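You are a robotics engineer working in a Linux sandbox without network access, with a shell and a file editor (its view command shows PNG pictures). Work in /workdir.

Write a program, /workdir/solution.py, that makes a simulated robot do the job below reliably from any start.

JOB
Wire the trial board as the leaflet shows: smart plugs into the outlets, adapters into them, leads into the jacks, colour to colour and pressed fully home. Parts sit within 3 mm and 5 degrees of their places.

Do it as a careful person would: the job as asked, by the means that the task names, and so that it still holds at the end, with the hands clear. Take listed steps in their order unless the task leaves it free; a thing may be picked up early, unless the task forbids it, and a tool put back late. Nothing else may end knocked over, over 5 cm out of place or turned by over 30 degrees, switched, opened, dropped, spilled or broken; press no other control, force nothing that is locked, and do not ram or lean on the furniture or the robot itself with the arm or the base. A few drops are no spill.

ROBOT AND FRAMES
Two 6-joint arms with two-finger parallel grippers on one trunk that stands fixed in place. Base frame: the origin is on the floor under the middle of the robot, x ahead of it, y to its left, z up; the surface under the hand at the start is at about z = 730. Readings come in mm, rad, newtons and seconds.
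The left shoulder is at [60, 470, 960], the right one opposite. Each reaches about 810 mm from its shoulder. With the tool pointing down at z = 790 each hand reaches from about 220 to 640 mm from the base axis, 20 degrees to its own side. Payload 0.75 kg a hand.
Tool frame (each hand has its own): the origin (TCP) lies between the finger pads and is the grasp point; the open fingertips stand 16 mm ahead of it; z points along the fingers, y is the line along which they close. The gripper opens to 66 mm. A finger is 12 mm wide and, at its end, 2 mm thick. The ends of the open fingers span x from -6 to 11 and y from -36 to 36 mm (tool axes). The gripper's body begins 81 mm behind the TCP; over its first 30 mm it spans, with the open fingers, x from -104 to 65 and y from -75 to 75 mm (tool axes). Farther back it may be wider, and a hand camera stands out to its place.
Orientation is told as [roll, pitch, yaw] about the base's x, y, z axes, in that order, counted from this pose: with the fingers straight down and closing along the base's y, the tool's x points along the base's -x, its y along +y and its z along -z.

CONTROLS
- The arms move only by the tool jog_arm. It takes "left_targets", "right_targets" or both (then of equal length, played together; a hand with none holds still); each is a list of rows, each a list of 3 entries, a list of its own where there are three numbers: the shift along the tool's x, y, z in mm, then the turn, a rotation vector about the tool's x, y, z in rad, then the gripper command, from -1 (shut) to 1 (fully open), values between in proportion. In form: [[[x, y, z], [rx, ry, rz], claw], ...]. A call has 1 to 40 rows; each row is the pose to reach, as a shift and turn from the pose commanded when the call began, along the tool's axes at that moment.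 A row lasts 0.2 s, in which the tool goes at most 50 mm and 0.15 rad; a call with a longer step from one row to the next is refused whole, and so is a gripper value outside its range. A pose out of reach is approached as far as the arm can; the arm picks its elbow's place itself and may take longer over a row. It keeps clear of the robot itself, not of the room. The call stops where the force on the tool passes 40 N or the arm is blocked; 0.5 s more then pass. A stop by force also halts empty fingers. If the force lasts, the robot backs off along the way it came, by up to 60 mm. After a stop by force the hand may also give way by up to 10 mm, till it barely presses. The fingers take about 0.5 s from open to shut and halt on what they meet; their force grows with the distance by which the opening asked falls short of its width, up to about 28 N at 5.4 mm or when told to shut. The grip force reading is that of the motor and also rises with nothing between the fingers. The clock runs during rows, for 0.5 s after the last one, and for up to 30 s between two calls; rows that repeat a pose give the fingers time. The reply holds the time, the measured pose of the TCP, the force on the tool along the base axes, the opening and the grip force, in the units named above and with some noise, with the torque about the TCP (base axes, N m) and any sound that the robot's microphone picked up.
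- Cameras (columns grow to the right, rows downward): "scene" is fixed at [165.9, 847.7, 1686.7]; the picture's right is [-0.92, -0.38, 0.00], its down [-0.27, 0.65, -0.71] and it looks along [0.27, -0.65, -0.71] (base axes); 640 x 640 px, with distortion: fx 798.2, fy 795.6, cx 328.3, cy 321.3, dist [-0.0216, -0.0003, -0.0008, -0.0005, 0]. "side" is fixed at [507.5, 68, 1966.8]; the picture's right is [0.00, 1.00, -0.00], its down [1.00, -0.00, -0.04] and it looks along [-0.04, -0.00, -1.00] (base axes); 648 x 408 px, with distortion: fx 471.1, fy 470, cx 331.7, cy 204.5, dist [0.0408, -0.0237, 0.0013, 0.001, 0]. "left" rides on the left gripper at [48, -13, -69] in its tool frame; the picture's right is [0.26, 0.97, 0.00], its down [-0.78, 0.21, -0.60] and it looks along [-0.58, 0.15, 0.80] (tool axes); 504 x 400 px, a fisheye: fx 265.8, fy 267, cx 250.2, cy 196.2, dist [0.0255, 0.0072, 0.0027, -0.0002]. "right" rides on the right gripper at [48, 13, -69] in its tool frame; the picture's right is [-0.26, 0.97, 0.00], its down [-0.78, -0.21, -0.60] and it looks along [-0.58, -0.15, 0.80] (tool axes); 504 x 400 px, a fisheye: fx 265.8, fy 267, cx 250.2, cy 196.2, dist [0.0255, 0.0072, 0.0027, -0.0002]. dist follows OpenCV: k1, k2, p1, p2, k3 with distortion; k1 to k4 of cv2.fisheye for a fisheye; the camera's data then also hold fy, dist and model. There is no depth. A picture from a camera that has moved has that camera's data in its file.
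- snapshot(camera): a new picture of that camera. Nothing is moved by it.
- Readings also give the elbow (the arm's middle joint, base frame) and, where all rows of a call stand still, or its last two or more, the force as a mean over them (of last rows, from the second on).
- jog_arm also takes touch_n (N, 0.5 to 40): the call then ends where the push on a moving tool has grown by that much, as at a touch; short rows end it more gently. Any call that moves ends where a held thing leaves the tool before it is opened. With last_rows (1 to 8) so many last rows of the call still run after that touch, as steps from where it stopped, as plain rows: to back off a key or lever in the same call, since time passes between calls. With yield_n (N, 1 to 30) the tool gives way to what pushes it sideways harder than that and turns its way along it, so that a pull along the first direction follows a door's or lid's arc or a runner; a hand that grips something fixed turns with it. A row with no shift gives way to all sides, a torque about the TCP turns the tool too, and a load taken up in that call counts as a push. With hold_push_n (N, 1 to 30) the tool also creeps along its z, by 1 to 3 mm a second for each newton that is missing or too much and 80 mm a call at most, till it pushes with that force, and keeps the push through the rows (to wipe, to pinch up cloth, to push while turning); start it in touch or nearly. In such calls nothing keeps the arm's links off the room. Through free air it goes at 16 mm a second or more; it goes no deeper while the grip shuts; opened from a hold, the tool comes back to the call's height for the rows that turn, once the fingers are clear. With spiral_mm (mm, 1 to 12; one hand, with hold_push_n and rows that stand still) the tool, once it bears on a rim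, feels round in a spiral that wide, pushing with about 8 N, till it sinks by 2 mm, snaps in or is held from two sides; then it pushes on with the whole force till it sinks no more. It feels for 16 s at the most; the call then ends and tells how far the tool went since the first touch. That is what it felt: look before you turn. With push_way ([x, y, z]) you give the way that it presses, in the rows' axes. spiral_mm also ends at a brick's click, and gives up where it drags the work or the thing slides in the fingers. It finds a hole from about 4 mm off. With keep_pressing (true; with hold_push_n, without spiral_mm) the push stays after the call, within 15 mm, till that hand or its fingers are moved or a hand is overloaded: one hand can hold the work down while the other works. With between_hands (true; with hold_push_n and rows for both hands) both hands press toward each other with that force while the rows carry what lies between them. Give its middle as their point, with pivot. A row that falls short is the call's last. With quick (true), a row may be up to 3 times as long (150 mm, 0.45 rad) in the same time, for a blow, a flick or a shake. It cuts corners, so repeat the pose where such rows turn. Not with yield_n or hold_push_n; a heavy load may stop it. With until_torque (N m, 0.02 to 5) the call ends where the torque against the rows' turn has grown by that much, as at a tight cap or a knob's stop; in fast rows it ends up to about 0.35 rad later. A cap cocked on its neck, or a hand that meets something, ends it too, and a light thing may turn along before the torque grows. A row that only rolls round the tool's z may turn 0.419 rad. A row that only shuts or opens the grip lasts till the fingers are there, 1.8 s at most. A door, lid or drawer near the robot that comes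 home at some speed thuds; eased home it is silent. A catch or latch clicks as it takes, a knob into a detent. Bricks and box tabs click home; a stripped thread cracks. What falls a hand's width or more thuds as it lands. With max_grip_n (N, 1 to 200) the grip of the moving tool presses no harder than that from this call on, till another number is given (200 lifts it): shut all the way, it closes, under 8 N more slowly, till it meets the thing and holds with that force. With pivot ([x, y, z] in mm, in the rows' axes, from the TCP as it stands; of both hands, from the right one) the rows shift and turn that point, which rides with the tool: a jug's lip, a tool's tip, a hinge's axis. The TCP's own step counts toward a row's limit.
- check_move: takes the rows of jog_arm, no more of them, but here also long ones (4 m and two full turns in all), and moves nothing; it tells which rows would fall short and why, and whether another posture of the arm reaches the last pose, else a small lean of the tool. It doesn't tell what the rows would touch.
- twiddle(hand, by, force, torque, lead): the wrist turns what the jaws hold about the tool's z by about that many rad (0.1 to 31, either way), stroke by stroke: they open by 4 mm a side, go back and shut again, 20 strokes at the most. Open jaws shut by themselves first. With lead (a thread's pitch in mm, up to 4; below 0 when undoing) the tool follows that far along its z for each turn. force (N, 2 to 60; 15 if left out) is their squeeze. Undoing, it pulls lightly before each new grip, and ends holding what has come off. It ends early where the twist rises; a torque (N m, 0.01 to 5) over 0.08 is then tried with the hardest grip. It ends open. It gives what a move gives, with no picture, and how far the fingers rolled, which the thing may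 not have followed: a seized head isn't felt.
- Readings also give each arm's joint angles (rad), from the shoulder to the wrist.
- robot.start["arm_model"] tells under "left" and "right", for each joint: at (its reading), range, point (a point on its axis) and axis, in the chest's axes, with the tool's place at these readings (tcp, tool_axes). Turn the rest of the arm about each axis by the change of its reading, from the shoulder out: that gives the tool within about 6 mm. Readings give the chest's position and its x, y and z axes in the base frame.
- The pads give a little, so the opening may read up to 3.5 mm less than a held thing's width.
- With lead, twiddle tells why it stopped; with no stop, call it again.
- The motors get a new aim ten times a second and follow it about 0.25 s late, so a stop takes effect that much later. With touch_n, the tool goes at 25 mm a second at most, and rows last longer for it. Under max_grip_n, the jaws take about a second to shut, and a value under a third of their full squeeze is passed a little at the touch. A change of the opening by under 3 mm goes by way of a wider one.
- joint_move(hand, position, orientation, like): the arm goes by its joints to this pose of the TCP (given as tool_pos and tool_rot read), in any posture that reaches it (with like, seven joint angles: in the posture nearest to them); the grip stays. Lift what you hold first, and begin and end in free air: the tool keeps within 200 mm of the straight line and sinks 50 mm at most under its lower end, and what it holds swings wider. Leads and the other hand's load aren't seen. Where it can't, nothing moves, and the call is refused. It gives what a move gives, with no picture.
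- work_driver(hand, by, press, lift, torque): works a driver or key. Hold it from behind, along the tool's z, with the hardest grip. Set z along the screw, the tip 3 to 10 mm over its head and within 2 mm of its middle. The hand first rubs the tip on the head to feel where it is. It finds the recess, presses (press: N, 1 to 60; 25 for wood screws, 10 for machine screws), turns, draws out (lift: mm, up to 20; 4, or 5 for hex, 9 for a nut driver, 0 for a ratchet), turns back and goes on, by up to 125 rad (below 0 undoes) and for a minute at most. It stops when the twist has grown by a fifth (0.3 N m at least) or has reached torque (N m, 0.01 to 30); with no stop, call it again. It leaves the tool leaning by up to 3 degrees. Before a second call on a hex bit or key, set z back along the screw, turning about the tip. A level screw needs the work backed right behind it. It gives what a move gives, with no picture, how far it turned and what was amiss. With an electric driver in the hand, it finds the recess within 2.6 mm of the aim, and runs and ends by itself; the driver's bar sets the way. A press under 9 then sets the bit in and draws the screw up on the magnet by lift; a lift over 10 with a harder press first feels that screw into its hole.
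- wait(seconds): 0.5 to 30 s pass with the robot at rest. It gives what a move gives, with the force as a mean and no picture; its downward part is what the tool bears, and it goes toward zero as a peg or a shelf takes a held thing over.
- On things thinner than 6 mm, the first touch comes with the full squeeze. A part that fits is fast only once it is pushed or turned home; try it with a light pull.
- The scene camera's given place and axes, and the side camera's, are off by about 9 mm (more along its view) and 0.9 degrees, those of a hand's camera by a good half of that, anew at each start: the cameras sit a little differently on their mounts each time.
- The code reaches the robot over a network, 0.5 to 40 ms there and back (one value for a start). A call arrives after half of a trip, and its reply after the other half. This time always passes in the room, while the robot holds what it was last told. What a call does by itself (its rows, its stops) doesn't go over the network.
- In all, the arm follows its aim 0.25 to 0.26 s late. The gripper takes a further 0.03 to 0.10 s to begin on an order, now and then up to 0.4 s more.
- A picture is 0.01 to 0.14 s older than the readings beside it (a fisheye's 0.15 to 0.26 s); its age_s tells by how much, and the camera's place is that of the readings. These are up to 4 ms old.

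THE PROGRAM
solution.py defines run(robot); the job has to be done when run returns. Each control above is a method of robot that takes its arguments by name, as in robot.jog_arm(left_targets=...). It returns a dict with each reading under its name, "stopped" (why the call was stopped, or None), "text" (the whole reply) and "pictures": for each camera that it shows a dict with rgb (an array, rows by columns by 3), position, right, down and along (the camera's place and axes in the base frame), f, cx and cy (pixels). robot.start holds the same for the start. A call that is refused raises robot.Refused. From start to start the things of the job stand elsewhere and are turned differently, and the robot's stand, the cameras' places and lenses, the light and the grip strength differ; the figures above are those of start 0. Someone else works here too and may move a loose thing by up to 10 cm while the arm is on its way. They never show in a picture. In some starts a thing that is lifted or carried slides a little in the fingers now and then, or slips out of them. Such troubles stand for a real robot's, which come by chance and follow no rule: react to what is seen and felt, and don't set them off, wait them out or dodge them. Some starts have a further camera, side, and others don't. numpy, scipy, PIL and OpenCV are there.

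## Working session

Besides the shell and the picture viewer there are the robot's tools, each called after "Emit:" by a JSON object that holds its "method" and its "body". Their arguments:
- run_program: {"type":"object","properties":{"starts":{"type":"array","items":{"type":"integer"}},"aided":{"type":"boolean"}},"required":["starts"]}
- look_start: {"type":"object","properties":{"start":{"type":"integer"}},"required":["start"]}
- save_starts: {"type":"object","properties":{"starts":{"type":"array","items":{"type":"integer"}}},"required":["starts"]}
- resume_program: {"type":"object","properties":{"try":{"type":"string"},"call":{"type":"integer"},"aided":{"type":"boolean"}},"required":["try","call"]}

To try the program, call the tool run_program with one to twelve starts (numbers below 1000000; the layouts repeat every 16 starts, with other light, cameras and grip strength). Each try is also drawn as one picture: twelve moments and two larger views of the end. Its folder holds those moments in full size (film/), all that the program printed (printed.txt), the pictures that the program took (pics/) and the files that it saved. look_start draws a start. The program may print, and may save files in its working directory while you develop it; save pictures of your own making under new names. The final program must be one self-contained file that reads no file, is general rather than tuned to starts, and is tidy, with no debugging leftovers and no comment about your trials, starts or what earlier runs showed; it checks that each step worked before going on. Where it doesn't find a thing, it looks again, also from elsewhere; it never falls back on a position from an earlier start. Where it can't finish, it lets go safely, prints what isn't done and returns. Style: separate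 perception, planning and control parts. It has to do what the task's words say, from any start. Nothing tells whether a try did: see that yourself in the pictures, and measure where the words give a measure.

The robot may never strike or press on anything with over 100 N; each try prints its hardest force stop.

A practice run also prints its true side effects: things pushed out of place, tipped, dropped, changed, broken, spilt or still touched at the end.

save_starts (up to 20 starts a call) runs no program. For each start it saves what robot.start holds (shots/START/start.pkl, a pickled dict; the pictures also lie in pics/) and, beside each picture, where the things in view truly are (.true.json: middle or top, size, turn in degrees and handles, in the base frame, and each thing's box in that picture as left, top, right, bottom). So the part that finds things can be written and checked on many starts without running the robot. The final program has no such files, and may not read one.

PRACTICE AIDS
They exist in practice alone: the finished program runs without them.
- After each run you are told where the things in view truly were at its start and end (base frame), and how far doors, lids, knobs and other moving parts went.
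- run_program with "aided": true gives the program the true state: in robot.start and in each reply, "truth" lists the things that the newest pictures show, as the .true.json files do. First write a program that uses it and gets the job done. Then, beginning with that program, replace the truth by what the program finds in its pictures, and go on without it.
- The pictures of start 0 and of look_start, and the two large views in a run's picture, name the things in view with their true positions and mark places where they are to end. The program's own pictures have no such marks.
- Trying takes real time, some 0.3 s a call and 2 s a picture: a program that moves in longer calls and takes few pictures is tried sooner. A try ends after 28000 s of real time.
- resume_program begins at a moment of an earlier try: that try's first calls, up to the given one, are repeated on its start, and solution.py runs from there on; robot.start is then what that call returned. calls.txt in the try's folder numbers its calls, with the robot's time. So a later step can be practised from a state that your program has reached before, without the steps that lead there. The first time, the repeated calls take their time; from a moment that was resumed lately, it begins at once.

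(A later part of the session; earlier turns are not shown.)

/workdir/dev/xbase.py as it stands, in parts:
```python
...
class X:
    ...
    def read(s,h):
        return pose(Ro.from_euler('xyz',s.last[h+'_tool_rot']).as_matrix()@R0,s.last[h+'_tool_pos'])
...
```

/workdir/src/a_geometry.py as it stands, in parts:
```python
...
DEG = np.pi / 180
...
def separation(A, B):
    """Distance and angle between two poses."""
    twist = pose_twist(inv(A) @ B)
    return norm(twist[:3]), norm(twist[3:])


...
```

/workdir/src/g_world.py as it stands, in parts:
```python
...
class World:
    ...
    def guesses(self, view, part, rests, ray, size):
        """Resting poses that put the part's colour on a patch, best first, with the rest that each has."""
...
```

```bash
cd /workdir && cat src/f_eyes.py src/g_world.py src/h_planner.py
```

```text
class View:
    """A hand camera's picture, with the poses of the camera and of the fingers that stand in it."""

    def __init__(self, eye, picture, gap):
        self.hand = eye.hand
        self.photo = Photo(picture, eye.glare)
        self.angles = eye.model.linkage.solve(told_camera_pose(picture) @ inv(eye.told_mount))
        self.model, self.mount = eye.model, eye.mount
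        self.finger_shape = fingers_shape(int(round(np.clip(gap, 0, 66))))
        self.place()
        self.photo.hide(self.camera, [self.fingers])

    def place(self):
        """Works the poses out from the arm's model as it is now."""
        self.tool = self.model.tool(self.angles)
        self.camera = self.tool @ self.mount
        self.fingers = (self.finger_shape, self.tool)


class Eye:
    """A hand camera. Its place on the hand is measured from where it sees the open fingers."""

    def __init__(self, robot, hand, model):
        self.robot, self.hand, self.model = robot, hand, model
        self.told_mount = inv(read_tool_pose(robot.start, hand)) @ told_camera_pose(robot.start["pictures"][hand])
        self.mount, self.mount_count = self.told_mount, 0.0
        self.glare, self.glare_weight = USUAL_GLARE, 25.0

    def snapshot(self):
        return self.robot.snapshot(camera=self.hand)["pictures"][self.hand]

    def look(self, gap):
        return View(self, self.snapshot(), gap)

    def measure_mount(self, picture):
        guess = inv(self.told_mount)
        fit = Fit(Photo(picture, self.glare), np.eye(4), [(fingers_shape(66), guess)], 0,
                  carry_spread(spread(5, 0.6), np.eye(4), guess), reaches=(30, 15, 6, 3))
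        if fit.quality > 0.6:
            count = fit.count * fit.quality ** 8
            self.mount_count += count
            self.mount = blend(self.mount, inv(fit.pose), count / self.mount_count)

    def measure_glare(self, fit):
        glare, weight = fit.glare()
        self.glare_weight += weight
        self.glare += (np.clip(glare, -0.2, 1.2) - self.glare) * weight / self.glare_weight


# =============================================================================
# Perception: the things on the table
# =============================================================================

class Part:
    """One plug: where it was last seen, and how far it has got."""

    def __init__(self, kind, colour):
        self.kind, self.colour = kind, colour
        self.name = "%s %s" % (colour, kind.name)
        self.shape = kind.shapes[colour]
        self.pose = None
        self.merit = 0.0
        self.holder = None
        self.held = self.seated = False

    def socket(self):
        """Its seated pose in the board's axes."""
        if self.kind is BARREL_PLUG:
            return JACKS[self.colour]
        return OUTLETS[self.colour] @ shift(z=SMART_PLUG.case[1, 2] if self.kind is ADAPTER else 0)


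def flat_doubt(T, sideways, yaw, height=3.0, tilt=2.0):
    """Covariance, in its own axes, of a thing that may have slid and turned on a level face."""
    return carry_spread(spread((sideways, sideways, height), (tilt, tilt, yaw)), pose(None, T[:3, 3]), T)


class World:
    """What is known about the board and the parts, and how a view adds to it."""

    WORKSPACE = np.array([[200, -680], [880, 680]])

    def __init__(self, start):
        self.calibration = Calibration(start)
        self.parts = [Part(kind, colour) for kind in KINDS for colour in COLOURS]

    @property
    def board(self):
        return self.calibration.board

    def part(self, kind, colour):
        return self.parts[3 * KINDS.index(kind) + COLOURS.index(colour)]

    def place_of(self, part):
        return self.board @ part.socket() if part.seated else None if part.held else part.pose

    def bodies(self, without=(), board=True):
        bodies = [(BOARD, self.board)] if board and self.board is not None else []
        bodies += [(p.shape, self.place_of(p)) for p in self.parts if p not in without and self.place_of(p) is not None]
        return bodies + [(p.kind.holder, p.holder) for p in self.parts if p.holder is not None]

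    def guess_board(self, view):
        grid = np.array([shift(x, y, TABLE_Z) @ turn(EZ, yaw * DEG) for x in range(380, 661, 20)
                         for y in range(-160, 221, 25) for yaw in range(-30, 31, 10)])
        return grid[support(view.photo, view.camera, BOARD, grid)[0].argmax()]

    def sight_board(self, view, extra=()):
        """Fits the board in a view and refines the calibration with it; returns the fit, or None."""
        if self.board is None:
            guess = self.guess_board(view)
            doubt = flat_doubt(guess, 15, 5) + carry_spread(self.calibration.tool_doubt(view.hand, view.angles), view.tool, guess)
        else:
            guess, doubt = self.board, 2 * self.calibration.board_doubt(view.hand, view.angles)
        if support(view.photo, view.camera, BOARD, guess[None])[1][0] < 2500:
            return None
        start = coarse_fit(view.photo, view.camera, BOARD, guess, doubt) if np.trace(doubt[:3, :3]) > 60 else None
        bodies = [(BOARD, guess), view.fingers, *extra] + self.bodies(board=False)
        fit = Fit(view.photo, view.camera, bodies, 0, doubt, start)
        if fit.quality < 0.65 or fit.count < 40 or fit.surprise > 40:
            return None
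        self.calibration.add(view.hand, view.angles, view.mount @ fit.view,
                             np.linalg.inv(fit.information + np.linalg.inv(spread(30, 10))))
        view.place()
        return fit

    def fit_part(self, view, part, guess, doubt, coarse=False, holder=False, reaches=(9, 4, 3)):
        start = coarse_fit(view.photo, view.camera, part.shape, guess, doubt, 300, 5) if coarse else guess
        others = [view.fingers] + self.bodies([part]) + ([(part.kind.holder, start)] if holder else [])
        fit = Fit(view.photo, view.camera, [(part.shape, guess)] + others, 0, doubt, start, reaches)
        score, size = support(view.photo, view.camera, part.shape, fit.pose[None], part.colour)
        fit.support = score[0] / max(size[0], 1)
        fit.merit = fit.count * (fit.quality - 0.5) * np.clip(fit.support / 0.3, 0, 1)
        return fit

    def blobs(self, view, colour, without):
        """Ray and solid angle of each patch of a colour that no known thing accounts for."""
        known = view.photo.covered(view.camera, [body for body in self.bodies(without) if len(body[0].edge_points)])
        mask = ((view.photo.evidence()[MATERIALS.index(colour)] > 0.2) & ~known).astype(np.uint8)
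        count, labels = cv2.connectedComponents(cv2.dilate(mask, np.ones((7, 7))))
        found = []
        for label in range(1, count):
            pixels = np.argwhere((labels == label) & (mask > 0))[:, ::-1]
            if len(pixels) >= 20:
                ray = view.camera[:3, :3] @ view.photo.lens.rays(pixels.mean(0))
                if ray[2] < -0.3:
                    found.append((ray, len(pixels) / view.photo.lens.focal[0] ** 2))
        return found

    def guesses(self, view, part, rests, ray, size):
        """Resting poses that put the part's colour on a patch, best first, with the rest that each has."""
        yaws = np.arange(24) * 15 * DEG
        poses = np.array([turn(EZ, yaw) @ rest for rest in rests for yaw in yaws])
        points, normals, areas, materials = part.shape.skin()
        own = materials == MATERIALS.index(part.colour)
        shown = np.maximum(-(ray @ poses[:, :3, :3]) @ normals[own].T, 0) * areas[own] + 1e-6
        centre = (poses[:, :3, :3] @ (shown @ points[own] / shown.sum(1)[:, None])[..., None])[..., 0] + poses[:, :3, 3]
        distance = (centre[:, 2] - view.camera[2, 3]) / ray[2]
        poses[:, :2, 3] += (view.camera[:3, 3] + distance[:, None] * ray - centre)[:, :2]
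        share = size * distance ** 2 / shown.sum(1)
        inside = ((poses[:, :2, 3] > self.WORKSPACE[0]) & (poses[:, :2, 3] < self.WORKSPACE[1])).all(1)
        keep = np.flatnonzero(inside & (share > 0.25) & (share < 2.5))
        if not len(keep):
            return []
        score = support(view.photo, view.camera, part.shape, poses[keep])[0]
        return [(poses[keep[i]], keep[i] // len(yaws)) for i in np.argsort(-score) if score[i] > 0]

    def search(self, view, parts, anyhow=False):
        """Looks all over a view for these parts, as they usually stand or lying anyhow; keeps the best finds."""
        for colour in COLOURS:
            wanted = [part for part in parts if part.colour == colour]
            for ray, size in self.blobs(view, colour, wanted) if wanted else []:
                finds = [find for part in wanted for find in self.explain(view, part, ray, size, anyhow)]
                if finds:
                    fit, part, standing = max(finds, key=lambda find: find[0].merit)
                    if fit.quality > 0.68 and fit.support > 0.15 and fit.merit > max(part.merit, 4):
                        part.pose, part.merit = fit.pose, fit.merit
                        part.holder = fit.pose if standing else part.holder

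    def explain(self, view, part, ray, size, anyhow):
        kind = part.kind
        rests = kind.in_holder + kind.on_table if anyhow else kind.in_holder or kind.on_table
        tried, finds = [], []
        for guess, rest in self.guesses(view, part, rests, ray, size):
            if len(tried) < (7 if anyhow else 3) and all(separation(guess, other)[1] > 70 * DEG for other in tried):
                tried.append(guess)
                standing = rest < len(kind.in_holder)
                fit = self.fit_part(view, part, guess, flat_doubt(guess, 6, 10, 4, 2), True, standing, (5, 3, 3))
                finds.append((fit, part, standing))
        return finds


# =============================================================================
# Planning: grasps, hand-overs and paths
# =============================================================================

APPROACH = 45.0  # a grasp is looked at from this far back along the fingers
SPARE_OPENING = 18.0
PLINTH = (np.eye(4), np.array([[-400, -900, 0], [185, 900, 835]]))


def box_points(box, counts=(3, 3, 3)):
    return np.stack(np.meshgrid(*map(np.linspace, box[0], box[1], counts)), -1).reshape(-1, 3)


def hand_points(gap):
    """Points on the fingers, the gripper's body and the camera, in the tool's axes."""
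    depths, sections = [-81, -35, 18], np.array([[-26, 29, 6.6, 24.5], [-21, 29, 4.7, 24], [-1, 8, 0, 1]])
    points = []
    for z in (18, 12, 6, 0, -8, -16, -25, -35, -48, -62):
        back, front, inner, outer = (np.interp(z, depths, column) for column in sections.T)
        points += [(x, side * (gap / 2 + y), z) for side in (1, -1)
                   for x, y in ((back, outer), ((back + front) / 2, outer), (front, outer), (front, inner), (back, inner))]
    return np.r_[points, box_points([(-104, -75, -140), (65, 75, -81)], (6, 6, 2)),
                 box_points([(35, -32, -81), (68, 32, -62)], (2, 3, 2))]


def looking_pose(position, pitch, yaw=0.0):
    """Tool pose with the fingers leaning ahead by 'pitch' degrees and the camera behind them."""
    return pose(rot_exp(EZ * yaw * DEG) @ rot_exp(-EY * pitch * DEG) @ TOOL_DOWN, position)


def moved_by(poses, step):
    """The poses shifted by a step along the base axes."""
    out = np.array(poses)
    out[..., :3, 3] += step
    return out


@lru_cache(maxsize=None)
def grasps_of(kind):
    """Tool poses in a part's axes, and the width that each grips."""
    poses, widths = [], []
    for axis, point in kind.pinches:
        for y in (axis, -axis):
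            for angle in np.arange(48) * 7.5 * DEG:
                z = rot_exp(axis * angle) @ EX
                rot = np.column_stack([np.cross(y, z), y, z])
                poses.append(pose(rot, point - rot @ kind.pad))
                widths.append(axis @ (kind.case[1] - kind.case[0]))
    return np.array(poses), np.array(widths)


class Obstacles:
    """The table and the boxes on it."""

    def __init__(self, world, without=None, leads=False):
        boxes = [PLINTH] + [(world.board, box) for box in BOARD_BOXES]
        for part in world.parts:
            place = world.place_of(part)
            if part.holder is not None:
                boxes.append((part.holder, np.array([part.kind.holder.low, part.kind.holder.high])))
            if part is not without and place is not None:
                boxes.append((place, part.kind.bulk))
                if leads and part.seated and part.kind is ADAPTER:
                    boxes.append((place, HANGING_LEAD))
        self.boxes = [(inv(T @ shift(*box.mean(0))), (box[1] - box[0]) / 2) for T, box in boxes]

    def clearance(self, poses, points, table=True):
        """For each pose: the least distance of the points that ride with it from any obstacle."""
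        places = (points @ np.swapaxes(poses[:, :3, :3], 1, 2) + poses[:, None, :3, 3]).astype(np.float32)
        least = places[..., 2].min(1) - TABLE_Z if table else np.full(len(poses), np.inf)
        for T, half in self.boxes:
            beyond = np.abs(places @ T[:3, :3].T.astype(np.float32) + T[:3, 3].astype(np.float32)) - half.astype(np.float32)
            least = np.minimum(least, np.maximum(np.maximum(beyond[..., 0], beyond[..., 1]), beyond[..., 2]).min(1))
        return least


def posture_cost(model, tools):
    """How awkward each tool pose is for an arm; infinite where it can't be had."""
    linkage = model.linkage
    angles, spare = model.angles(tools), linkage.spare_reach(tools)
    room = np.minimum(angles - linkage.limits[0], linkage.limits[1] - angles).min(-1)
    tilt = np.arccos(np.clip(-tools[..., 2, 2], -1, 1))
    cost = (2 * np.maximum(1 - spare / 45, 0) ** 2 + (tilt / (45 * DEG)) ** 4 + 0.1 * tilt
            + 3 * np.maximum(0.6 - angles[..., 4], 0) + 2 * np.maximum(0.4 - room, 0) + 0.03 * angles[..., 5] ** 2)
    return np.where((spare > 7) & (room > 0.1) & (angles[..., 4] > 0.2) & (tilt < 58 * DEG), cost, np.inf)


class GraspPlan:
    """The cheapest way to get one part into its socket, with stops on the table for a new grip if need be."""

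    STOP = 2.0

    def __init__(self, world, part, anyhow):
        self.world, self.part, self.kind = world, part, part.kind
        self.models = [world.calibration.arms[hand] for hand in HANDS]
        self.obstacles = Obstacles(world, part)
        self.grasps, self.widths = grasps_of(part.kind)
        self.stations = self.free_stations(part.kind.on_table if anyhow else part.kind.on_table[:2])
        at_station = self.rest_cost(self.stations, self.grasps, self.widths, thrifty=True)
        self.to_go = self.seat_cost(self.grasps, self.widths)
        for _ in range(2):
            self.station_to_go = (at_station + self.to_go[:, None]).min((0, 2)) + self.STOP
            self.to_go = np.minimum(self.to_go, (at_station + self.station_to_go[:, None]).min(1))

    def free_stations(self, rests):
        """Poses in which the part could lie on free table between the arms."""
        spots = np.array([shift(x, y, 0) for x in range(290, 441, 35) for y in range(-120, 121, 40)])
        room = Obstacles(self.world, self.part, leads=True).clearance(spots, np.array([[0, 0, TABLE_Z + 5]]), table=False)
        spots = spots[room > min(85, room.max() - 15)]
        spots = spots[::max(1, len(spots) // 9)]
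        yaws = np.array([turn(EZ, yaw * DEG) for yaw in range(0, 360, 20)])
        return (spots[:, None, None] @ yaws[:, None] @ np.array(rests)).reshape(-1, 4, 4)

    def path_cost(self, paths, widths, thrifty=False):
        """For each hand and each row of tool poses: the worst posture, or infinite where anything is in the way."""
        cost = np.full((len(HANDS), len(paths)), np.inf)
        upright = np.flatnonzero(paths[:, 0, 2, 2] < -0.5)
        for hand, model in enumerate(self.models):
            cost[hand, upright] = posture_cost(model, paths[upright]).max(1)
        for width in np.unique(widths):
            rows = np.flatnonzero(np.isfinite(cost.min(0)) & (widths == width))
            points = hand_points(width + SPARE_OPENING)
            if thrifty:
                points, checked = points[ConvexHull(points).vertices], paths[rows, :1]
            else:
                checked = paths[rows]
            if len(rows):
                flat = checked.reshape(-1, 4, 4)
                room = self.obstacles.clearance(flat, points, table=False).reshape(len(rows), -1).min(1)
                height = (paths[rows, 0, 2, :3] @ points.T + paths[rows, 0, 2, 3:] - TABLE_Z - 10 * (points[:, 2] < -50)).min(1)
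                cost[:, rows] += np.where((room > 0) & (height > -1), 2 * np.maximum(1 - room / 8, 0), np.inf)
        return cost

    def rest_cost(self, places, grasps, widths, thrifty=False):
        """Cost of taking the part from each place, or of leaving it there, for each hand and grasp."""
        tools = (places[:, None] @ grasps).reshape(-1, 4, 4)
        paths = np.stack([tools, tools @ shift(z=-APPROACH), moved_by(tools, 25 * EZ)], 1)
        cost = self.path_cost(paths, np.tile(widths, len(places)), thrifty).reshape(len(HANDS), len(places), -1)
        return cost + 0.01 * norm(grasps[:, :3, :3] @ self.kind.pad + grasps[:, :3, 3] - self.kind.middle)

    def seat_cost(self, grasps, widths):
        """Cost of the insertion for each hand and grasp; the camera has to look on from the robot's side."""
        socket = self.world.board @ self.part.socket()
        tools = socket @ grasps
        paths = np.stack([tools, tools @ shift(z=-APPROACH),
                          moved_by(tools, -(self.kind.prong + 18) * socket[:3, :3] @ self.kind.way)], 1)
        pitch = np.arctan2(grasps[:, 0, 2], -grasps[:, 2, 2])
        usable = (grasps[:, 1, 1] > 0.9) & (pitch > -20 * DEG)
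        lever = norm(np.cross(grasps[:, :3, :3] @ self.kind.pad + grasps[:, :3, 3], self.kind.way))
        cost = 0.5 * ((pitch - 15 * DEG) / (30 * DEG)) ** 2 + (lever / 11) ** 2
        return self.path_cost(paths, widths) + np.where(usable, cost, np.inf)

    def pick(self, place):
        """The hand, grasp and width with which to take the part from this place."""
        cost = self.rest_cost(place[None], self.grasps, self.widths)[:, 0] + self.to_go
        hand, grasp = np.unravel_index(cost.argmin(), cost.shape)
        if not np.isfinite(cost[hand, grasp]):
            raise Trouble("no way to grasp the " + self.part.name)
        return HANDS[hand], self.grasps[grasp], self.widths[grasp]

    def next_stop(self, hand, grasp, width):
        """Where to put down the part that is held so, or None where it can go straight into its socket."""
        row, grasps, widths = HANDS.index(hand), grasp[None], np.array([width])
        by_station = self.rest_cost(self.stations, grasps, widths)[row, :, 0] + self.station_to_go
        direct = self.seat_cost(grasps, widths)[row, 0]
        if not np.isfinite(min(direct, by_station.min())):
            raise Trouble("no way to put down the " + self.part.name)
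        return None if direct < by_station.min() + 1 else self.stations[by_station.argmin()]


def raised(linkage, tool, height):
    """The tool pose lifted to a height, and drawn toward the shoulder as far as the arm's reach asks."""
    tool = moved_by(tool, max(height - tool[2, 3], 0) * EZ)
    wrist, reach = linkage.to_wrist(tool), linkage.upper_arm + linkage.forearm - 12
    share = np.sqrt(max(reach ** 2 - wrist[2] ** 2, 0)) / norm(wrist[:2])
    return moved_by(tool, min(share - 1, 0) * wrist * (1, 1, 0))


def route(model, obstacles, points, start, goal):
    """Postures that lead from one posture to another, going only as high as the obstacles ask."""
    ends = model.tool(np.array([start, goal]))
    end_room = obstacles.clearance(ends, points)
    best, best_lack = None, np.inf
    for height in (None, 790, 830, 870, 910, 960):
        path = [start, goal]
        if height:
            path[1:1] = [model.angles(raised(model.linkage, end, height)) for end in ends if end[2, 3] < height - 3]
        elif norm(ends[0, :2, 3] - ends[1, :2, 3]) > 70 and ends[:, 2, 3].min() < 790:
            continue
        tools = model.tool(np.concatenate([np.linspace(a, b, int(np.abs(b - a).max() / 0.03) + 3) for a, b in zip(path, path[1:])]))
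        from_ends = norm(tools[:, None, :3, 3] - ends[:, :3, 3])
        wanted = np.minimum((end_room - 2 + 0.15 * from_ends).min(1), 20)
        lack = (wanted - obstacles.clearance(tools, points)).max()
        if lack <= 0:
            return path[1:]
        if lack < best_lack:
            best, best_lack = path[1:], lack
    if best_lack > 15:
        raise Trouble("no free path")
    return best
```

```bash
cd /workdir && cat src/k_arm.py src/l_hand.py src/m_job.py; for f in dev/e6.py dev/hooks.py dev/rec.py dev/show.py dev/lib.py dev/mk.sh dev/t4.py; do echo "## $f"; cat $f; done
```

```text
# =============================================================================
# Control: one soft arm, in the angles of its own readings
# =============================================================================

class Arm:
    """Friction makes each joint trail its command by an amount that depends on the way it last went.

    The commands lead by that amount; what is still missing is learnt as a trim.
    """

    ROW_SHIFT, ROW_TURN = 45.0, 0.14
    RUN_UP = np.array([0.004, 0.012, 0.012, 0.006, 0.006, 0.006])

    def __init__(self, robot, hand, linkage):
        self.robot, self.hand, self.linkage = robot, hand, linkage
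        self.claw = 1.0
        self.trim = np.zeros((2, 6))
        self.way = np.ones(6, int)
        self.take(robot.start)
        self.aim = self.angles
        self.command = self.pose

    def take(self, reply):
        hand = self.hand
        self.pose = read_tool_pose(reply, hand)
        self.angles = self.linkage.solve(self.pose)
        self.posture = list(reply[hand + "_joint angles"])
        self.force = np.array(reply[hand + "_force"], float)
        self.gap = reply[hand + "_finger_gap"]
        self.text = reply["text"]

    def lead(self, angles, way):
        """Command minus reading of each joint while it goes down (way 0) or up (way 1)."""
        stretch = norm(self.linkage.to_wrist(self.linkage.forward(angles))[:2]) / 500
        usual = np.array([[-0.002, -0.046 * stretch, -0.014, -0.003, -0.002, -0.002],
                          [0.002, -0.006 * stretch, 0.002, 0.001, 0.002, 0.002]])
        return (usual + self.trim)[way, np.arange(6)]

    def rebase(self):
        """Makes the commanded pose known; the hand has to be in free air."""
        goal = self.linkage.forward(self.angles + self.lead(self.angles, self.way))
        orientation = Rotation.from_matrix(goal[:3, :3] @ TOOL_DOWN).as_euler("xyz")
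        try:
            self.take(self.robot.joint_move(hand=self.hand, position=goal[:3, 3].tolist(),
                                            orientation=orientation.tolist(), like=self.posture))
            self.command, self.aim = goal, self.angles
        except self.robot.Refused:
            pass

    def send(self, commands, **options):
        """Plays commanded poses; raises Blocked where the robot stops or falls short."""
        rows, last = [], self.command
        for command in commands:
            distance, angle = separation(last, command)
            count = int(max(distance / self.ROW_SHIFT, angle / self.ROW_TURN)) + 1
            rows += [blend(last, command, (i + 1) / count) for i in range(count)]
            last = command
        for first in range(0, len(rows), 40):
            batch = rows[first:first + 40]
            twists = [pose_twist(inv(self.command) @ row) for row in batch]
            targets = [[t[:3].tolist(), t[3:].tolist(), self.claw] for t in twists]
            reply = self.robot.jog_arm(**{self.hand + "_targets": targets}, **options)
            self.take(reply)
            self.command = batch[-1]
            if reply["stopped"] or "out of reach" in reply["text"]:
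                self.command, self.aim = self.pose, self.angles
                raise Blocked("the %s arm was stopped" % self.hand)

    def commands(self, path, pace):
        """Commanded poses that take the joints through the path, about 'pace' mm to a row."""
        commands, last = [], self.aim
        for goal in path:
            distance, angle = separation(self.linkage.forward(last), self.linkage.forward(goal))
            count = int(max(distance / pace, max(angle, np.abs(goal - last).max()) / min(0.12, pace / 200))) + 1
            self.way = np.where(np.abs(goal - last) > 0.001, goal > last, self.way).astype(int)
            for angles in np.linspace(last, goal, count + 1)[1:]:
                commands.append(self.linkage.forward(angles + self.lead(angles, self.way)))
            last = goal
        self.aim = last
        return commands

    def move(self, path, pace=35.0):
        commands = self.commands(path, pace)
        self.send(commands + commands[-1:])

    def home_in(self, before, goal, within, tries=4):
        """Comes to the goal from the side of 'before', again and again, till the reading is right there."""
        run_up = np.where(goal >= before, 1, -1) * np.maximum(np.abs(goal - before), self.RUN_UP)
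        for _ in range(tries):
            commands = self.commands([goal - run_up], 15) + self.commands([goal], 5)
            self.send(commands + commands[-1:])
            self.trim[self.way, np.arange(6)] += np.clip(goal - self.angles, -0.02, 0.02)
            self.trim = np.clip(self.trim, -0.04, 0.04)
            distance, angle = separation(self.pose, self.linkage.forward(goal))
            if distance + 40 * angle < within:
                break

    def grip(self, gap, **options):
        self.claw = float(np.clip(gap / 33 - 1, -1, 1))
        self.send([self.command] * 3, **options)


class Hand:
    """An arm with its camera, moved by true poses of the tool."""

    def __init__(self, robot, name, world):
        self.name, self.world = name, world
        self.side = 1 if name == "left" else -1
        self.model = world.calibration.arms[name]
        self.arm = Arm(robot, name, self.model.linkage)
        self.eye = Eye(robot, name, self.model)
        self.load = None
        self.grasp = np.eye(4)
        self.width = 0.0

    @property
    def tool(self):
        return self.model.tool(self.arm.angles)

    def look(self):
        return self.eye.look(self.arm.gap)

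    def angles_for(self, tool):
        if self.model.linkage.spare_reach(tool) < 1.5:
            raise Trouble("a pose is out of the %s arm's reach" % self.name)
        return self.model.angles(tool)

    def travel(self, tool, pace=35.0):
        """Goes to a pose by a path that keeps clear of all that is known."""
        points = hand_points(max(self.arm.gap, 33 * (self.arm.claw + 1)))
        if self.load:
            points = np.r_[points, apply(inv(self.grasp), box_points(self.load.kind.bulk))]
        obstacles = Obstacles(self.world, leads=True) if self.world.board is not None else None
        goal = self.angles_for(tool)
        self.arm.move(route(self.model, obstacles, points, self.arm.aim, goal) if obstacles else [goal], pace)

    def glide(self, tools, pace=8.0):
        """Goes through poses on straight lines."""
        path, last = [], self.model.tool(self.arm.aim)
        for tool in tools:
            count = int(separation(last, tool)[0] / 20) + 1
            path += [self.angles_for(blend(last, tool, (i + 1) / count)) for i in range(count)]
            last = tool
        self.arm.move(path, pace)

    def home_in(self, before, tool, within, tries=4):
        self.arm.home_in(self.angles_for(before), self.angles_for(tool), within, tries)

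    def park(self):
        parked = looking_pose((330, 430 * self.side, 970), 0)
        if separation(self.tool, parked)[0] > 30:
            self.travel(parked, 42.0)


# =============================================================================
# The job
# =============================================================================

class Job:
    # Where a hand looks from: x, y toward its own side, z, pitch, yaw toward its own side.
    BOARD_VIEWS = ((390, 110, 930, 0, 0), (430, 90, 870, 25, -15))
    TABLE_VIEWS = ((340, 300, 920, 5, 0), (480, 320, 900, 20, 0), (340, 170, 920, 0, -20), (400, 430, 900, 10, 25),
                   (560, 230, 920, 25, -10), (330, 60, 900, -20, 0), (330, 330, 900, -25, 0), (560, 450, 920, 25, 10))

    def __init__(self, robot):
        self.world = World(robot.start)
        self.hands = {name: Hand(robot, name, self.world) for name in HANDS}

    def call(self, name):
        """Hands the table over to one arm."""
        for hand in self.hands.values():
            if hand.name != name:
                hand.park()
        return self.hands[name]

    def look_from(self, hand, x, y, z, pitch, yaw):
        hand.travel(looking_pose((x, y * hand.side, z), pitch, yaw * hand.side), 42.0)
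        picture = hand.eye.snapshot()
        if hand.eye.mount_count < 200 and hand.arm.gap > 64.5:
            hand.eye.measure_mount(picture)
        view = View(hand.eye, picture, hand.arm.gap)
        fit = self.world.sight_board(view)
        if fit:
            hand.eye.measure_glare(fit)
        return view

    def survey(self):
        world = self.world
        for hand in self.hands.values():
            hand.arm.rebase()
        for name, kinds in (("left", (ADAPTER, BARREL_PLUG)), ("right", (SMART_PLUG,))):
            hand = self.call(name)
            for place in self.BOARD_VIEWS:
                self.look_from(hand, *place)
            for place in self.TABLE_VIEWS:
                unsure = [p for p in world.parts if p.kind in kinds and p.merit < (12 if p.kind is BARREL_PLUG else 22)]
                if not unsure:
                    break
                world.search(self.look_from(hand, *place), unsure)

    def measure(self, hand, part, view, sideways, yaw):
        """Fits a lying part near where it is thought to be."""
        doubt = flat_doubt(part.pose, sideways, yaw, 4, 2)
        standing = part.holder is not None and separation(part.holder, part.pose)[0] < 5
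        fit = self.world.fit_part(view, part, part.pose, doubt, sideways > 3, standing)
        if fit.quality < 0.6 or fit.support < 0.1:
            raise Trouble("the %s is not where it was" % part.name)
        part.pose, part.merit = fit.pose, fit.merit
        if standing:
            part.holder = fit.pose

    def pick(self, part, name, grasp, width):
        hand = self.call(name)
        hand.arm.claw = (width + SPARE_OPENING) / 33 - 1
        back = shift(z=-APPROACH)
        hand.travel(part.pose @ grasp @ back)
        self.measure(hand, part, hand.look(), 8, 5)
        hand.home_in(part.pose @ grasp @ back, part.pose @ grasp @ shift(z=-25), 2.0, 2)
        self.measure(hand, part, hand.look(), 3, 2)
        hand.glide([part.pose @ grasp], 5)
        hand.arm.grip(0)
        hand.load, hand.grasp, hand.width, part.held = part, inv(part.pose) @ hand.tool, width, True
        hand.glide([moved_by(hand.tool, 28 * EZ)], 5)
        self.check_load(hand, hand.look())
        return hand

    def check_load(self, hand, view):
        """Measures how the part lies in the fingers."""
        part = hand.load
        guess = view.tool @ inv(hand.grasp)
        doubt = carry_spread(spread((3, 1, 3), (1.5, 5, 1.5)), view.tool @ shift(*part.kind.pad), guess)
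        fit = self.world.fit_part(view, part, guess, doubt, True)
        if fit.quality < 0.6:
            raise Trouble("the %s is not in the hand" % part.name)
        hand.grasp = inv(fit.pose) @ view.tool
        return fit

    def sight_socket(self, hand):
        """Looks at the held part and its socket together; returns the socket's pose and the part's pose in it."""
        part, view = hand.load, hand.look()
        self.check_load(hand, view)
        fit = self.world.sight_board(view, [(part.shape, view.tool @ inv(hand.grasp))])
        if not fit:
            raise Trouble("the board is not to be seen")
        socket = view.camera @ fit.view @ part.socket()
        return socket, inv(socket) @ view.tool @ inv(hand.grasp)

    def align(self, hand):
        part = hand.load
        way, prong = part.kind.way, part.kind.prong
        far, near = shift(*-(prong + 18) * way), shift(*-(prong + 4) * way)
        hand.travel(self.world.board @ part.socket() @ far @ hand.grasp)
        socket, _ = self.sight_socket(hand)
        for _ in range(4):
            hand.home_in(socket @ far @ hand.grasp, socket @ near @ hand.grasp, 0.8)
            socket, lie = self.sight_socket(hand)
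            if norm(np.cross(apply(lie, prong * way), way)) < 0.6:
                break
        return socket


## dev/e6.py
def run(robot):
    robot=Recorder(robot);_hooks(robot)
    try:
        J=Job(robot);J.survey();W=J.world
        log([(p.name[:8],round(p.merit)) for p in W.parts])
        p=W.part(SMART_PLUG,'blue');P=GraspPlan(W,p,False);h=J.pick(p,*P.pick(p.pose));log('picked gap',h.arm.gap,h.grasp[:3,3])
        S=J.align(h)
        for d in (15,12,9,6,3,0,-3,-6,-9):
            try:h.glide([S@shift(z=d)@h.grasp],2)
            except Blocked: log('blocked',h.arm.text[-200:]);J.sight_socket(h);break
            log('d',d,'read',(inv(S)@h.tool@inv(h.grasp))[:3,3],h.arm.text[-80:] if 'lick' in h.arm.text else '');g=h.grasp;J.sight_socket(h)
        h.arm.aim=h.arm.angles;h.arm.move([h.arm.angles]);h.arm.grip(54);h.load=None;p.held=False;p.seated=True
        h.glide([h.tool@shift(z=-45)]);v=h.look();f=W.sight_board(v);S=v.camera@f.view@p.socket();W.fit_part(v,p,S,spread(3,3))
    finally:
        robot.save()
## dev/hooks.py
def _hooks(robot):
    np.set_printoptions(precision=1,suppress=True,linewidth=200)
    LOG=open('dbg.txt','w')
    def log(*a): print(len([e for e in robot.log if e['name']!='note']),*a,file=LOG,flush=True)
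    globals()['log']=log
    def dots(f):
        o=f.outline
        if len(o)<8: return np.zeros((0,3))
        m=o.linearise(f.view)[0];return np.c_[o.origin+m[:,None]*o.normal,o.match(m,2.)[1]].astype(np.float32)
    fp,sb,ss=World.fit_part,World.sight_board,Job.sight_socket
    def fit_part(s,view,part,guess,*a,**k):
        f=fp(s,view,part,guess,*a,**k);t=pose_twist(inv(guess)@f.pose)
        robot.note(fit=part.name,dots=dots(f),view=f.view,q=f.quality,mount=view.mount,glare=view.photo.glare,held=part.held,camera=view.camera,others=[(b[0].materials[:2].tolist(),b[1]) for b in s.bodies([part])])
        if sys._getframe(1).f_code.co_name!='explain': log(f'  fit {part.name} q{f.quality:.2f} n{f.count:.0f} sup{f.support:.2f} d',t[:3],t[3:]/DEG)
        return f
    def sight_board(s,view,*a,**k):
        f=sb(s,view,*a,**k)
        if f: robot.note(fit='board',dots=dots(f),view=f.view,q=f.quality)
        log('  board',f and f'q{f.quality:.2f} n{f.count:.0f} s{f.surprise:.0f}');return f
    def sight_socket(s,hand):
        S,lie=ss(s,hand);k=hand.load.kind;log('SOCKET tip',apply(lie,k.prong*k.way),'rot',rot_log(lie[:3,:3])/DEG,'F',hand.arm.force,'gap',hand.arm.gap);return S,lie
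    World.fit_part,World.sight_board,Job.sight_socket=fit_part,sight_board,sight_socket
    hi=Arm.home_in
    def home_in(s,b,g,*a,**k):
        n=len(robot.log);hi(s,b,g,*a,**k);log('  home',len(robot.log)-n,s.pose[:3,3]-s.linkage.forward(g)[:3,3],round(separation(s.pose,s.linkage.forward(g))[1]/DEG,1),'trim',s.trim[s.way,np.arange(6)]*1e3)
    Arm.home_in=home_in
import sys
## dev/rec.py
import pickle as _pickle, time as _time
class Recorder:
    def __init__(s,robot):
        s._r=robot;s.start=robot.start;s.Refused=robot.Refused;s.log=[];s.tag='';s.probe=lambda:None
    def __getattr__(s,name):
        f=getattr(s._r,name)
        def g(**kw):
            r=f(**kw);s.log.append(dict(name=name,tag=s.tag,kw=kw,reply=dict(r)));return r
        return g
    def note(s,**kw): s.log.append(dict(name='note',tag=s.tag,**kw))
    def save(s): _pickle.dump(dict(start=dict(s.start),log=s.log),open('log.pkl','wb'))
def toolT(p,pitch=0,yaw=0,roll=0):
    return pose(rot_exp(EZ*yaw*DEG)@rot_exp(-EY*pitch*DEG)@rot_exp(EX*roll*DEG)@TOOL_DOWN,p)
## dev/show.py
# dev/show.py run cols scale callnumbers... : pictures with fitted dots
exec(open('/workdir/dev/lib.py').read())
L=pickle.load(open(sys.argv[1]+'/log.pkl','rb'));cols=int(sys.argv[2]);sc=float(sys.argv[3]);want=list(map(int,sys.argv[4:]));n=0;ims={}
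for e in L['log']:
    if e['name']!='note':
        n+=1
        if e['name']=='snapshot' and n in want:
            ims[n]=cv2.resize(cv2.cvtColor(np.ascontiguousarray(e['reply']['pictures'][e['kw']['camera']]['rgb']),cv2.COLOR_RGB2BGR),None,fx=sc,fy=sc,interpolation=cv2.INTER_CUBIC);cv2.putText(ims[n],str(n),(25,15),0,.5,(0,0,255),2)
    elif 'dots' in e and n in ims and not os.environ.get('BARE'):
        for x,y,t in e['dots']: cv2.circle(ims[n],(int(((x+.5)*sc-.5)*8),int(((y+.5)*sc-.5)*8)),6,(0,255,255) if t>.25 else (255,0,255),-1,cv2.LINE_AA,3)
I=list(ims.values());cv2.imwrite('/workdir/v/a.png',stack([stack(I[i:i+cols],1) for i in range(0,len(I),cols)]))
## dev/lib.py
import sys,pickle,glob,json,time,os
np=__import__('numpy');np.set_printoptions(precision=2,suppress=True,linewidth=170)
for f in sorted(glob.glob('/workdir/src/*.py')): exec(compile(open(f).read(),f,'exec'))
exec(open('/workdir/dev/zoom.py').read())
def overlay(pic,items,s=2,box=None):
    """items: (outline, view)"""
    im=cv2.cvtColor(np.ascontiguousarray(pic['rgb']),cv2.COLOR_RGB2BGR)
    box=box or (0,0,im.shape[1],im.shape[0])
    z=zoom(im,box,s,grid=0)
    for o,view in items:
        if not len(o): continue
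        o.search(view,4);g,t=o.match(np.zeros(len(o)),1.5)
        for p,tt in zip(o.origin,t):
            q=(p-box[:2]+.5)*s-.5
            cv2.circle(z,(int(round(q[0]*8)),int(round(q[1]*8))),8,(0,255,255) if tt>.25 else (255,0,255),-1,cv2.LINE_AA,3)
    return z
class FakeRobot:
    def __init__(s,L): s.start=L['start']
def truth_of(L):
    T={}
    def add(t):
        t=t['things'] if isinstance(t,dict) and 'things' in t else t
        for x in t: T[x['name']]=x
    add(L['start'].get('truth',[]))
    for e in L['log']:
        if 'reply' in e: add(e['reply'].get('truth',[]))
    return T
def pics_of(L):
    last=L['start']
    for e in L['log']:
        if e['name']=='snapshot':
            h=e['kw']['camera']
            if h in HANDS: yield h,e['reply']['pictures'][h],last[h+'_finger_gap'],e
        elif 'reply' in e and 'left_finger_gap' in e['reply']: last=e['reply']
## dev/mk.sh
#!/bin/bash
# dev/mk.sh extra files... -> solution.py
cd /workdir; cat src/*.py "$@" > solution.py; python3 -m py_compile solution.py && wc -l solution.py
## dev/t4.py
exec(open('dev/lib.py').read())
def ypr(T):
    z=T[:3,2];return f"{np.degrees(np.arccos(-z[2])):.0f}"
for n in map(int,sys.argv[1:]):
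    s=pickle.load(open(f'shots/{n}/start.pkl','rb'));W=World(s);W.calibration.board=shift(502,130 if n==1 else 30,730);T={}
    for f in glob.glob(f'shots/{n}/pics/*.true.json'):
        for t in json.load(open(f))['things']:T[t['name']]=t
    for p in W.parts:
        if p.name not in T: continue
        t=T[p.name];k=p.kind;R=turn(EZ,(t['yaw']+(-90 if k is BARREL_PLUG else 90))*DEG)
        p.pose=shift(*t['centre'][:2],0)@R@(k.in_holder or k.on_table)[0];p.holder=p.pose if k.holder else None
    print('start',n)
    for p in W.parts:
        if p.pose is None: continue
        t=time.time();o=p.name[:9]
        try:
            G=GraspPlan(W,p,False);place=p.pose
            while place is not None:
                h,g,w=G.pick(place);o+=f" {h[0]} p{np.degrees(np.arctan2(g[0,2],-g[2,2])):.0f}{'' if g[1,1]>.9 else '*'} tilt{ypr(place@g)} sp{G.models[HANDS.index(h)].linkage.spare_reach(place@g):.0f}"
                place=G.next_stop(h,g,w)
                if place is not None:o+=f" ->[{place[0,3]:.0f},{place[1,3]:.0f} y{heading(place)/DEG:.0f} x^{np.degrees(np.arcsin(place[2,0])):.0f} tilt{ypr(place@g)}]"
            o+=f" seat sp{G.models[HANDS.index(h)].linkage.spare_reach(W.board@p.socket()@g):.0f}"
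        except Trouble as e:o+=str(e)
        print('  ',o,round(time.time()-t,1));p.seated=True
```

```bash
cd /workdir && python3 dev/show.py runs/008_start0 2 1.6 18 20 22 24
```

```text
(no output)
```

View /workdir/v/a.png

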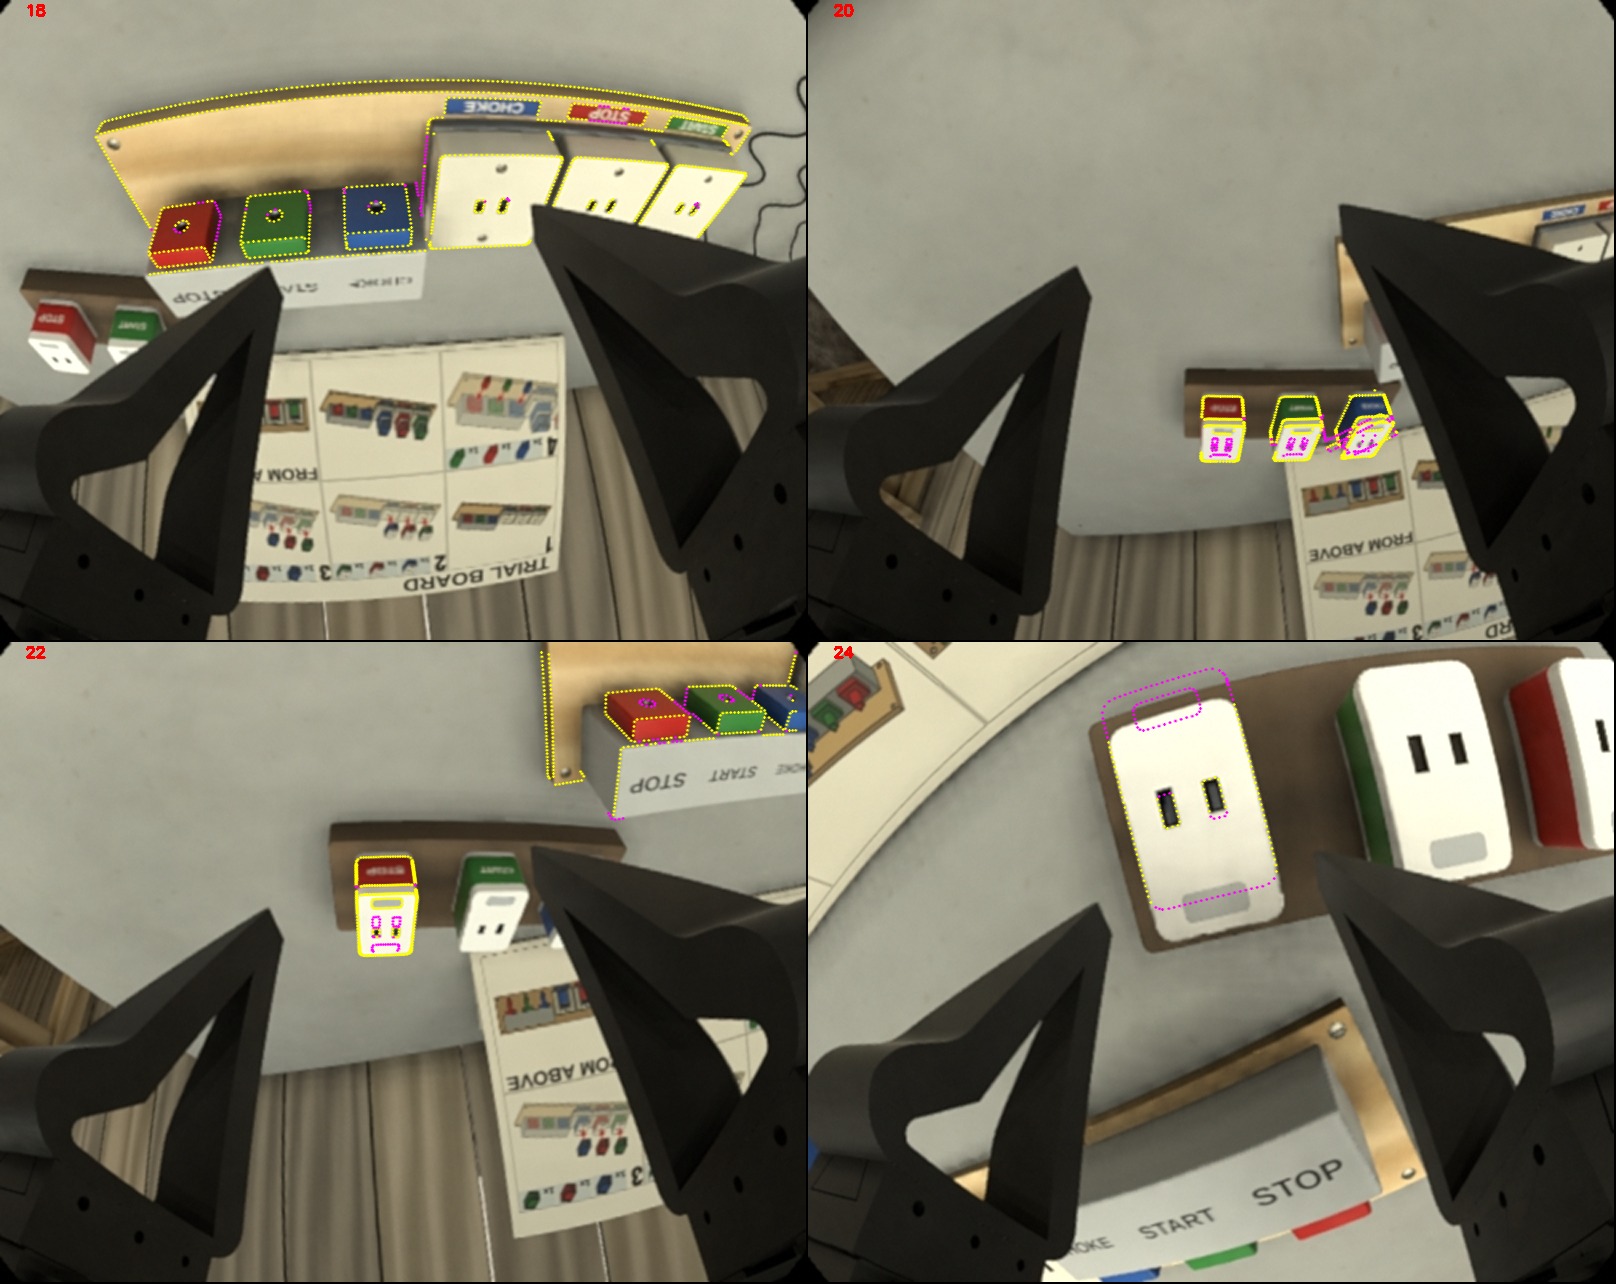

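```bash
cd /workdir && cat > dev/t5.py <<'E'
import glob,json
for n in range(16):
    T={}
    for f in glob.glob(f'shots/{n}/pics/*.true.json'):
        for t in json.load(open(f))['things']:T[t['name']]=t
    print(n,' | '.join(f"{k[:9]} {t['centre'][0]:.0f},{t['centre'][1]:.0f},{t['yaw']+(-90 if 'barrel' in k else 90):.0f}" for k,t in sorted(T.items(),key=lambda kt:kt[0].split()[-2:][0]+kt[0]) if 'centre' in t and any(c in k for c in('blue','red ','green')) and 'jack' not in k and 'outlet' not in k))
print(T.keys())
E
python3 dev/t5.py; cat shots/0/pics/*scene*.true.json | head -c 1500; ls runs/008_start0
```

```text
{"time_s": 0.0, "things": [{"name": "green smart plug", "centre": [631.0, -290.0, 762.0], "size": [36.0, 62.0, 52.0], "yaw": -107.0, "tilt": 0, "foot_top_z": [735.0, 788.0], "box": [303, 198, 338, 234]}, {"name": "red smart plug", "centre": [611.0, -357.0, 762.0], "size": [36.0, 62.0, 52.0], "yaw": -107.0, "tilt": 0, "foot_top_z": [735.0, 788.0], "box": [326, 183, 361, 217]}, {"name": "blue smart plug", "centre": [651.0, -223.0, 762.0], "size": [36.0, 62.0, 52.0], "yaw": -107.0, "tilt": 0, "foot_top_z": [735.0, 788.0], "box": [278, 216, 315, 252]}, {"name": "green adapter", "centre": [656.0, 321.0, 760.0], "size": [31.0, 65.0, 48.0], "yaw": -102.0, "tilt": 0, "foot_top_z": [735.0, 784.0], "box": [114, 433, 160, 477]}, {"name": "red adapter", "centre": [637.0, 238.0, 760.0], "size": [31.0, 65.0, 48.0], "yaw": -102.0, "tilt": 0, "foot_top_z": [735.0, 784.0], "box": [157, 396, 199, 437]}, {"name": "blue adapter", "centre": [619.0, 155.0, 760.0], "size": [31.0, 65.0, 48.0], "yaw": -102.0, "tilt": 0, "foot_top_z": [735.0, 784.0], "box": [195, 361, 235, 400]}, {"name": "green barrel plug", "centre": [379.0, 382.0, 736.0], "size": [13.0, 13.0, 48.0], "yaw": -102.0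, "tilt": 90, "foot_top_z": [730.0, 743.0], "box": [288, 561, 320, 583]}, {"name": "red barrel plug", "centre": [361.0, 299.0, 736.0], "size": [13.0, 13.0, 48.0], "yaw": -102.0, "tilt": 90, "foot_top_z": [730.0, 743.0], "box": [325, 515, 356, 534]}, {"name": "blue barrel plug", "centre": [343.0, 216.0, 736.0], "size": [13.0calls.txt
dbg.txt
film
film.png
log.pkl
pics
printed.txt
solution.pyTraceback (most recent call last):
  File "/workdir/dev/t5.py", line 6, in <module>
    print(n,' | '.join(f"{k[:9]} {t['centre'][0]:.0f},{t['centre'][1]:.0f},{t['yaw']+(-90 if 'barrel' in k else 90):.0f}" for k,t in sorted(T.items(),key=lambda kt:kt[0].split()[-2:][0]+kt[0]) if 'centre' in t and any(c in k for c in('blue','red ','green')) and 'jack' not in k and 'outlet' not in k))
            ~~~~~~~~~~^^^^^^^^^^^^^^^^^^^^^^^^^^^^^^^^^^^^^^^^^^^^^^^^^^^^^^^^^^^^^^^^^^^^^^^^^^^^^^^^^^^^^^^^^^^^^^^^^^^^^^^^^^^^^^^^^^^^^^^^^^^^^^^^^^^^^^^^^^^^^^^^^^^^^^^^^^^^^^^^^^^^^^^^^^^^^^^^^^^^^^^^^^^^^^^^^^^^^^^^^^^^^^^^^^^^^^^^^^^^^^^^^^^^^^^^^^^^^^^^^^^^^^^^^^^^^^^^^^^^^^^^^^^^^^^^^^^^^^
  File "/workdir/dev/t5.py", line 6, in <genexpr>
    print(n,' | '.join(f"{k[:9]} {t['centre'][0]:.0f},{t['centre'][1]:.0f},{t['yaw']+(-90 if 'barrel' in k else 90):.0f}" for k,t in sorted(T.items(),key=lambda kt:kt[0].split()[-2:][0]+kt[0]) if 'centre' in t and any(c in k for c in('blue','red ','green')) and 'jack' not in k and 'outlet' not in k))
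                                                                            ~^^^^^^^
KeyError: 'yaw'
```

```bash
cd /workdir && cat > dev/t5.py <<'E'
import glob,json
for n in range(16):
    T={}
    for f in glob.glob(f'shots/{n}/pics/*.true.json'):
        for t in json.load(open(f))['things']:T[t['name']]=t
    o=''
    for k in ('smart plug','adapter','barrel plug'):
        o+=' | '
        for c in ('blue','red','green'):
            t=T.get(c+' '+k)
            o+=f"{t['centre'][0]:.0f},{t['centre'][1]:.0f} " if t else '- '
            if t: y=t.get('yaw')
        o+=f"y{y+90:.0f}"
    print(n,o)
print(T.keys())
E
python3 dev/t5.py
```

```text
0  | 651,-223 611,-357 631,-290 y-17 | 619,155 637,238 656,321 y-12 | 343,216 361,299 379,382 y-12
1  | 561,-222 634,-341 597,-281 y31 | 660,241 660,326 661,411 y0 | 377,242 377,327 377,412 y0
2  | 557,-347 573,-486 565,-417 y7 | 662,111 665,196 669,281 y-2 | 379,123 382,208 386,293 y-2
3  | 528,-324 536,-463 532,-394 y3 | 760,290 731,370 703,450 y20 | 493,195 464,275 436,355 y20
4  | 576,-291 647,-412 611,-352 y30 | 605,168 616,253 626,337 y-7 | 324,203 335,287 345,372 y-7
5  | 397,-281 416,-420 406,-350 y8 | 650,174 656,259 662,344 y-4 | 368,193 373,278 379,363 y-4
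6  | 566,-306 609,-439 588,-373 y18 | 618,167 635,250 651,333 y-11 | 340,222 357,305 373,388 y-11
7  | 388,-301 355,-437 372,-369 y-14 | 735,293 703,371 670,450 y22 | 473,184 441,263 408,342 y22
8  | 413,-331 359,-460 386,-395 y-23 | 729,199 738,283 748,368 y-6 | 447,230 457,315 466,399 y-6
9  | 410,-302 482,-422 446,-362 y31 | 636,90 641,175 647,259 y-4 | 353,108 359,193 364,278 y-4
10  | 592,-285 507,-397 549,-341 y-37 | 648,188 622,269 596,350 y18 | 378,102 352,183 326,264 y18
11  | 620,-293 661,-427 640,-360 y17 | 659,239 636,321 613,403 y15 | 386,164 363,246 340,328 y15
12  | 344,-247 427,-359 386,-303 y36 | 603,190 595,274 587,359 y6 | 322,162 313,247 305,331 y6
13  | 479,-304 462,-443 470,-373 y-7 | 693,267 684,351 675,436 y6 | 411,236 402,321 393,405 y6
14  | 597,-294 521,-411 559,-352 y-33 | 631,215 638,299 644,384 y-5 | 348,237 355,322 362,406 y-5
15  | 363,-212 423,-338 393,-275 y26 | 693,199 699,284 705,369 y-4 | 410,219 416,304 422,388 y-4
dict_keys(['green smart plug', 'red smart plug', 'blue smart plug', 'green adapter', 'red adapter', 'blue adapter', 'green barrel plug', 'red barrel plug', 'blue barrel plug', 'blue adapter lead', 'smart plug holder', 'red adapter lead', 'green adapter lead', 'adapter holder'])
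```

```bash
cd /workdir && python3 - <<'E'
import re
p='src/g_world.py';s=open(p).read()
s=s.replace('''        fit.support = score[0] / max(size[0], 1)
''','''        fit.support = (score[0] + 5) / (size[0] + 30)
''')
s=s.replace('''    def guesses(self, view, part, rests, ray, size):''','''    def guesses(self, view, part, rests, yaws, ray, size):''')
s=s.replace('''        yaws = np.arange(24) * 15 * DEG
''','')
s=s.replace('''        tried, finds = [], []
        for guess, rest in self.guesses(view, part, rests, ray, size):''','''        yaws = (np.arange(0, 360, 15) if anyhow else np.arange(-60, 61, 12) + (0 if kind.holder else 180)) * DEG
        tried, finds = [], []
        for guess, rest in self.guesses(view, part, rests, yaws, ray, size):''')
s=s.replace("all(separation(guess, other)[1] > 70 * DEG for other in tried)","all(separation(guess, other)[1] > 40 * DEG for other in tried)")
s=s.replace("(7 if anyhow else 3)","(9 if anyhow else 2)")
open(p,'w').write(s)
E
dev/mk.sh dev/rec.py dev/hooks.py dev/e6.py
```

```text
1594 solution.py
```

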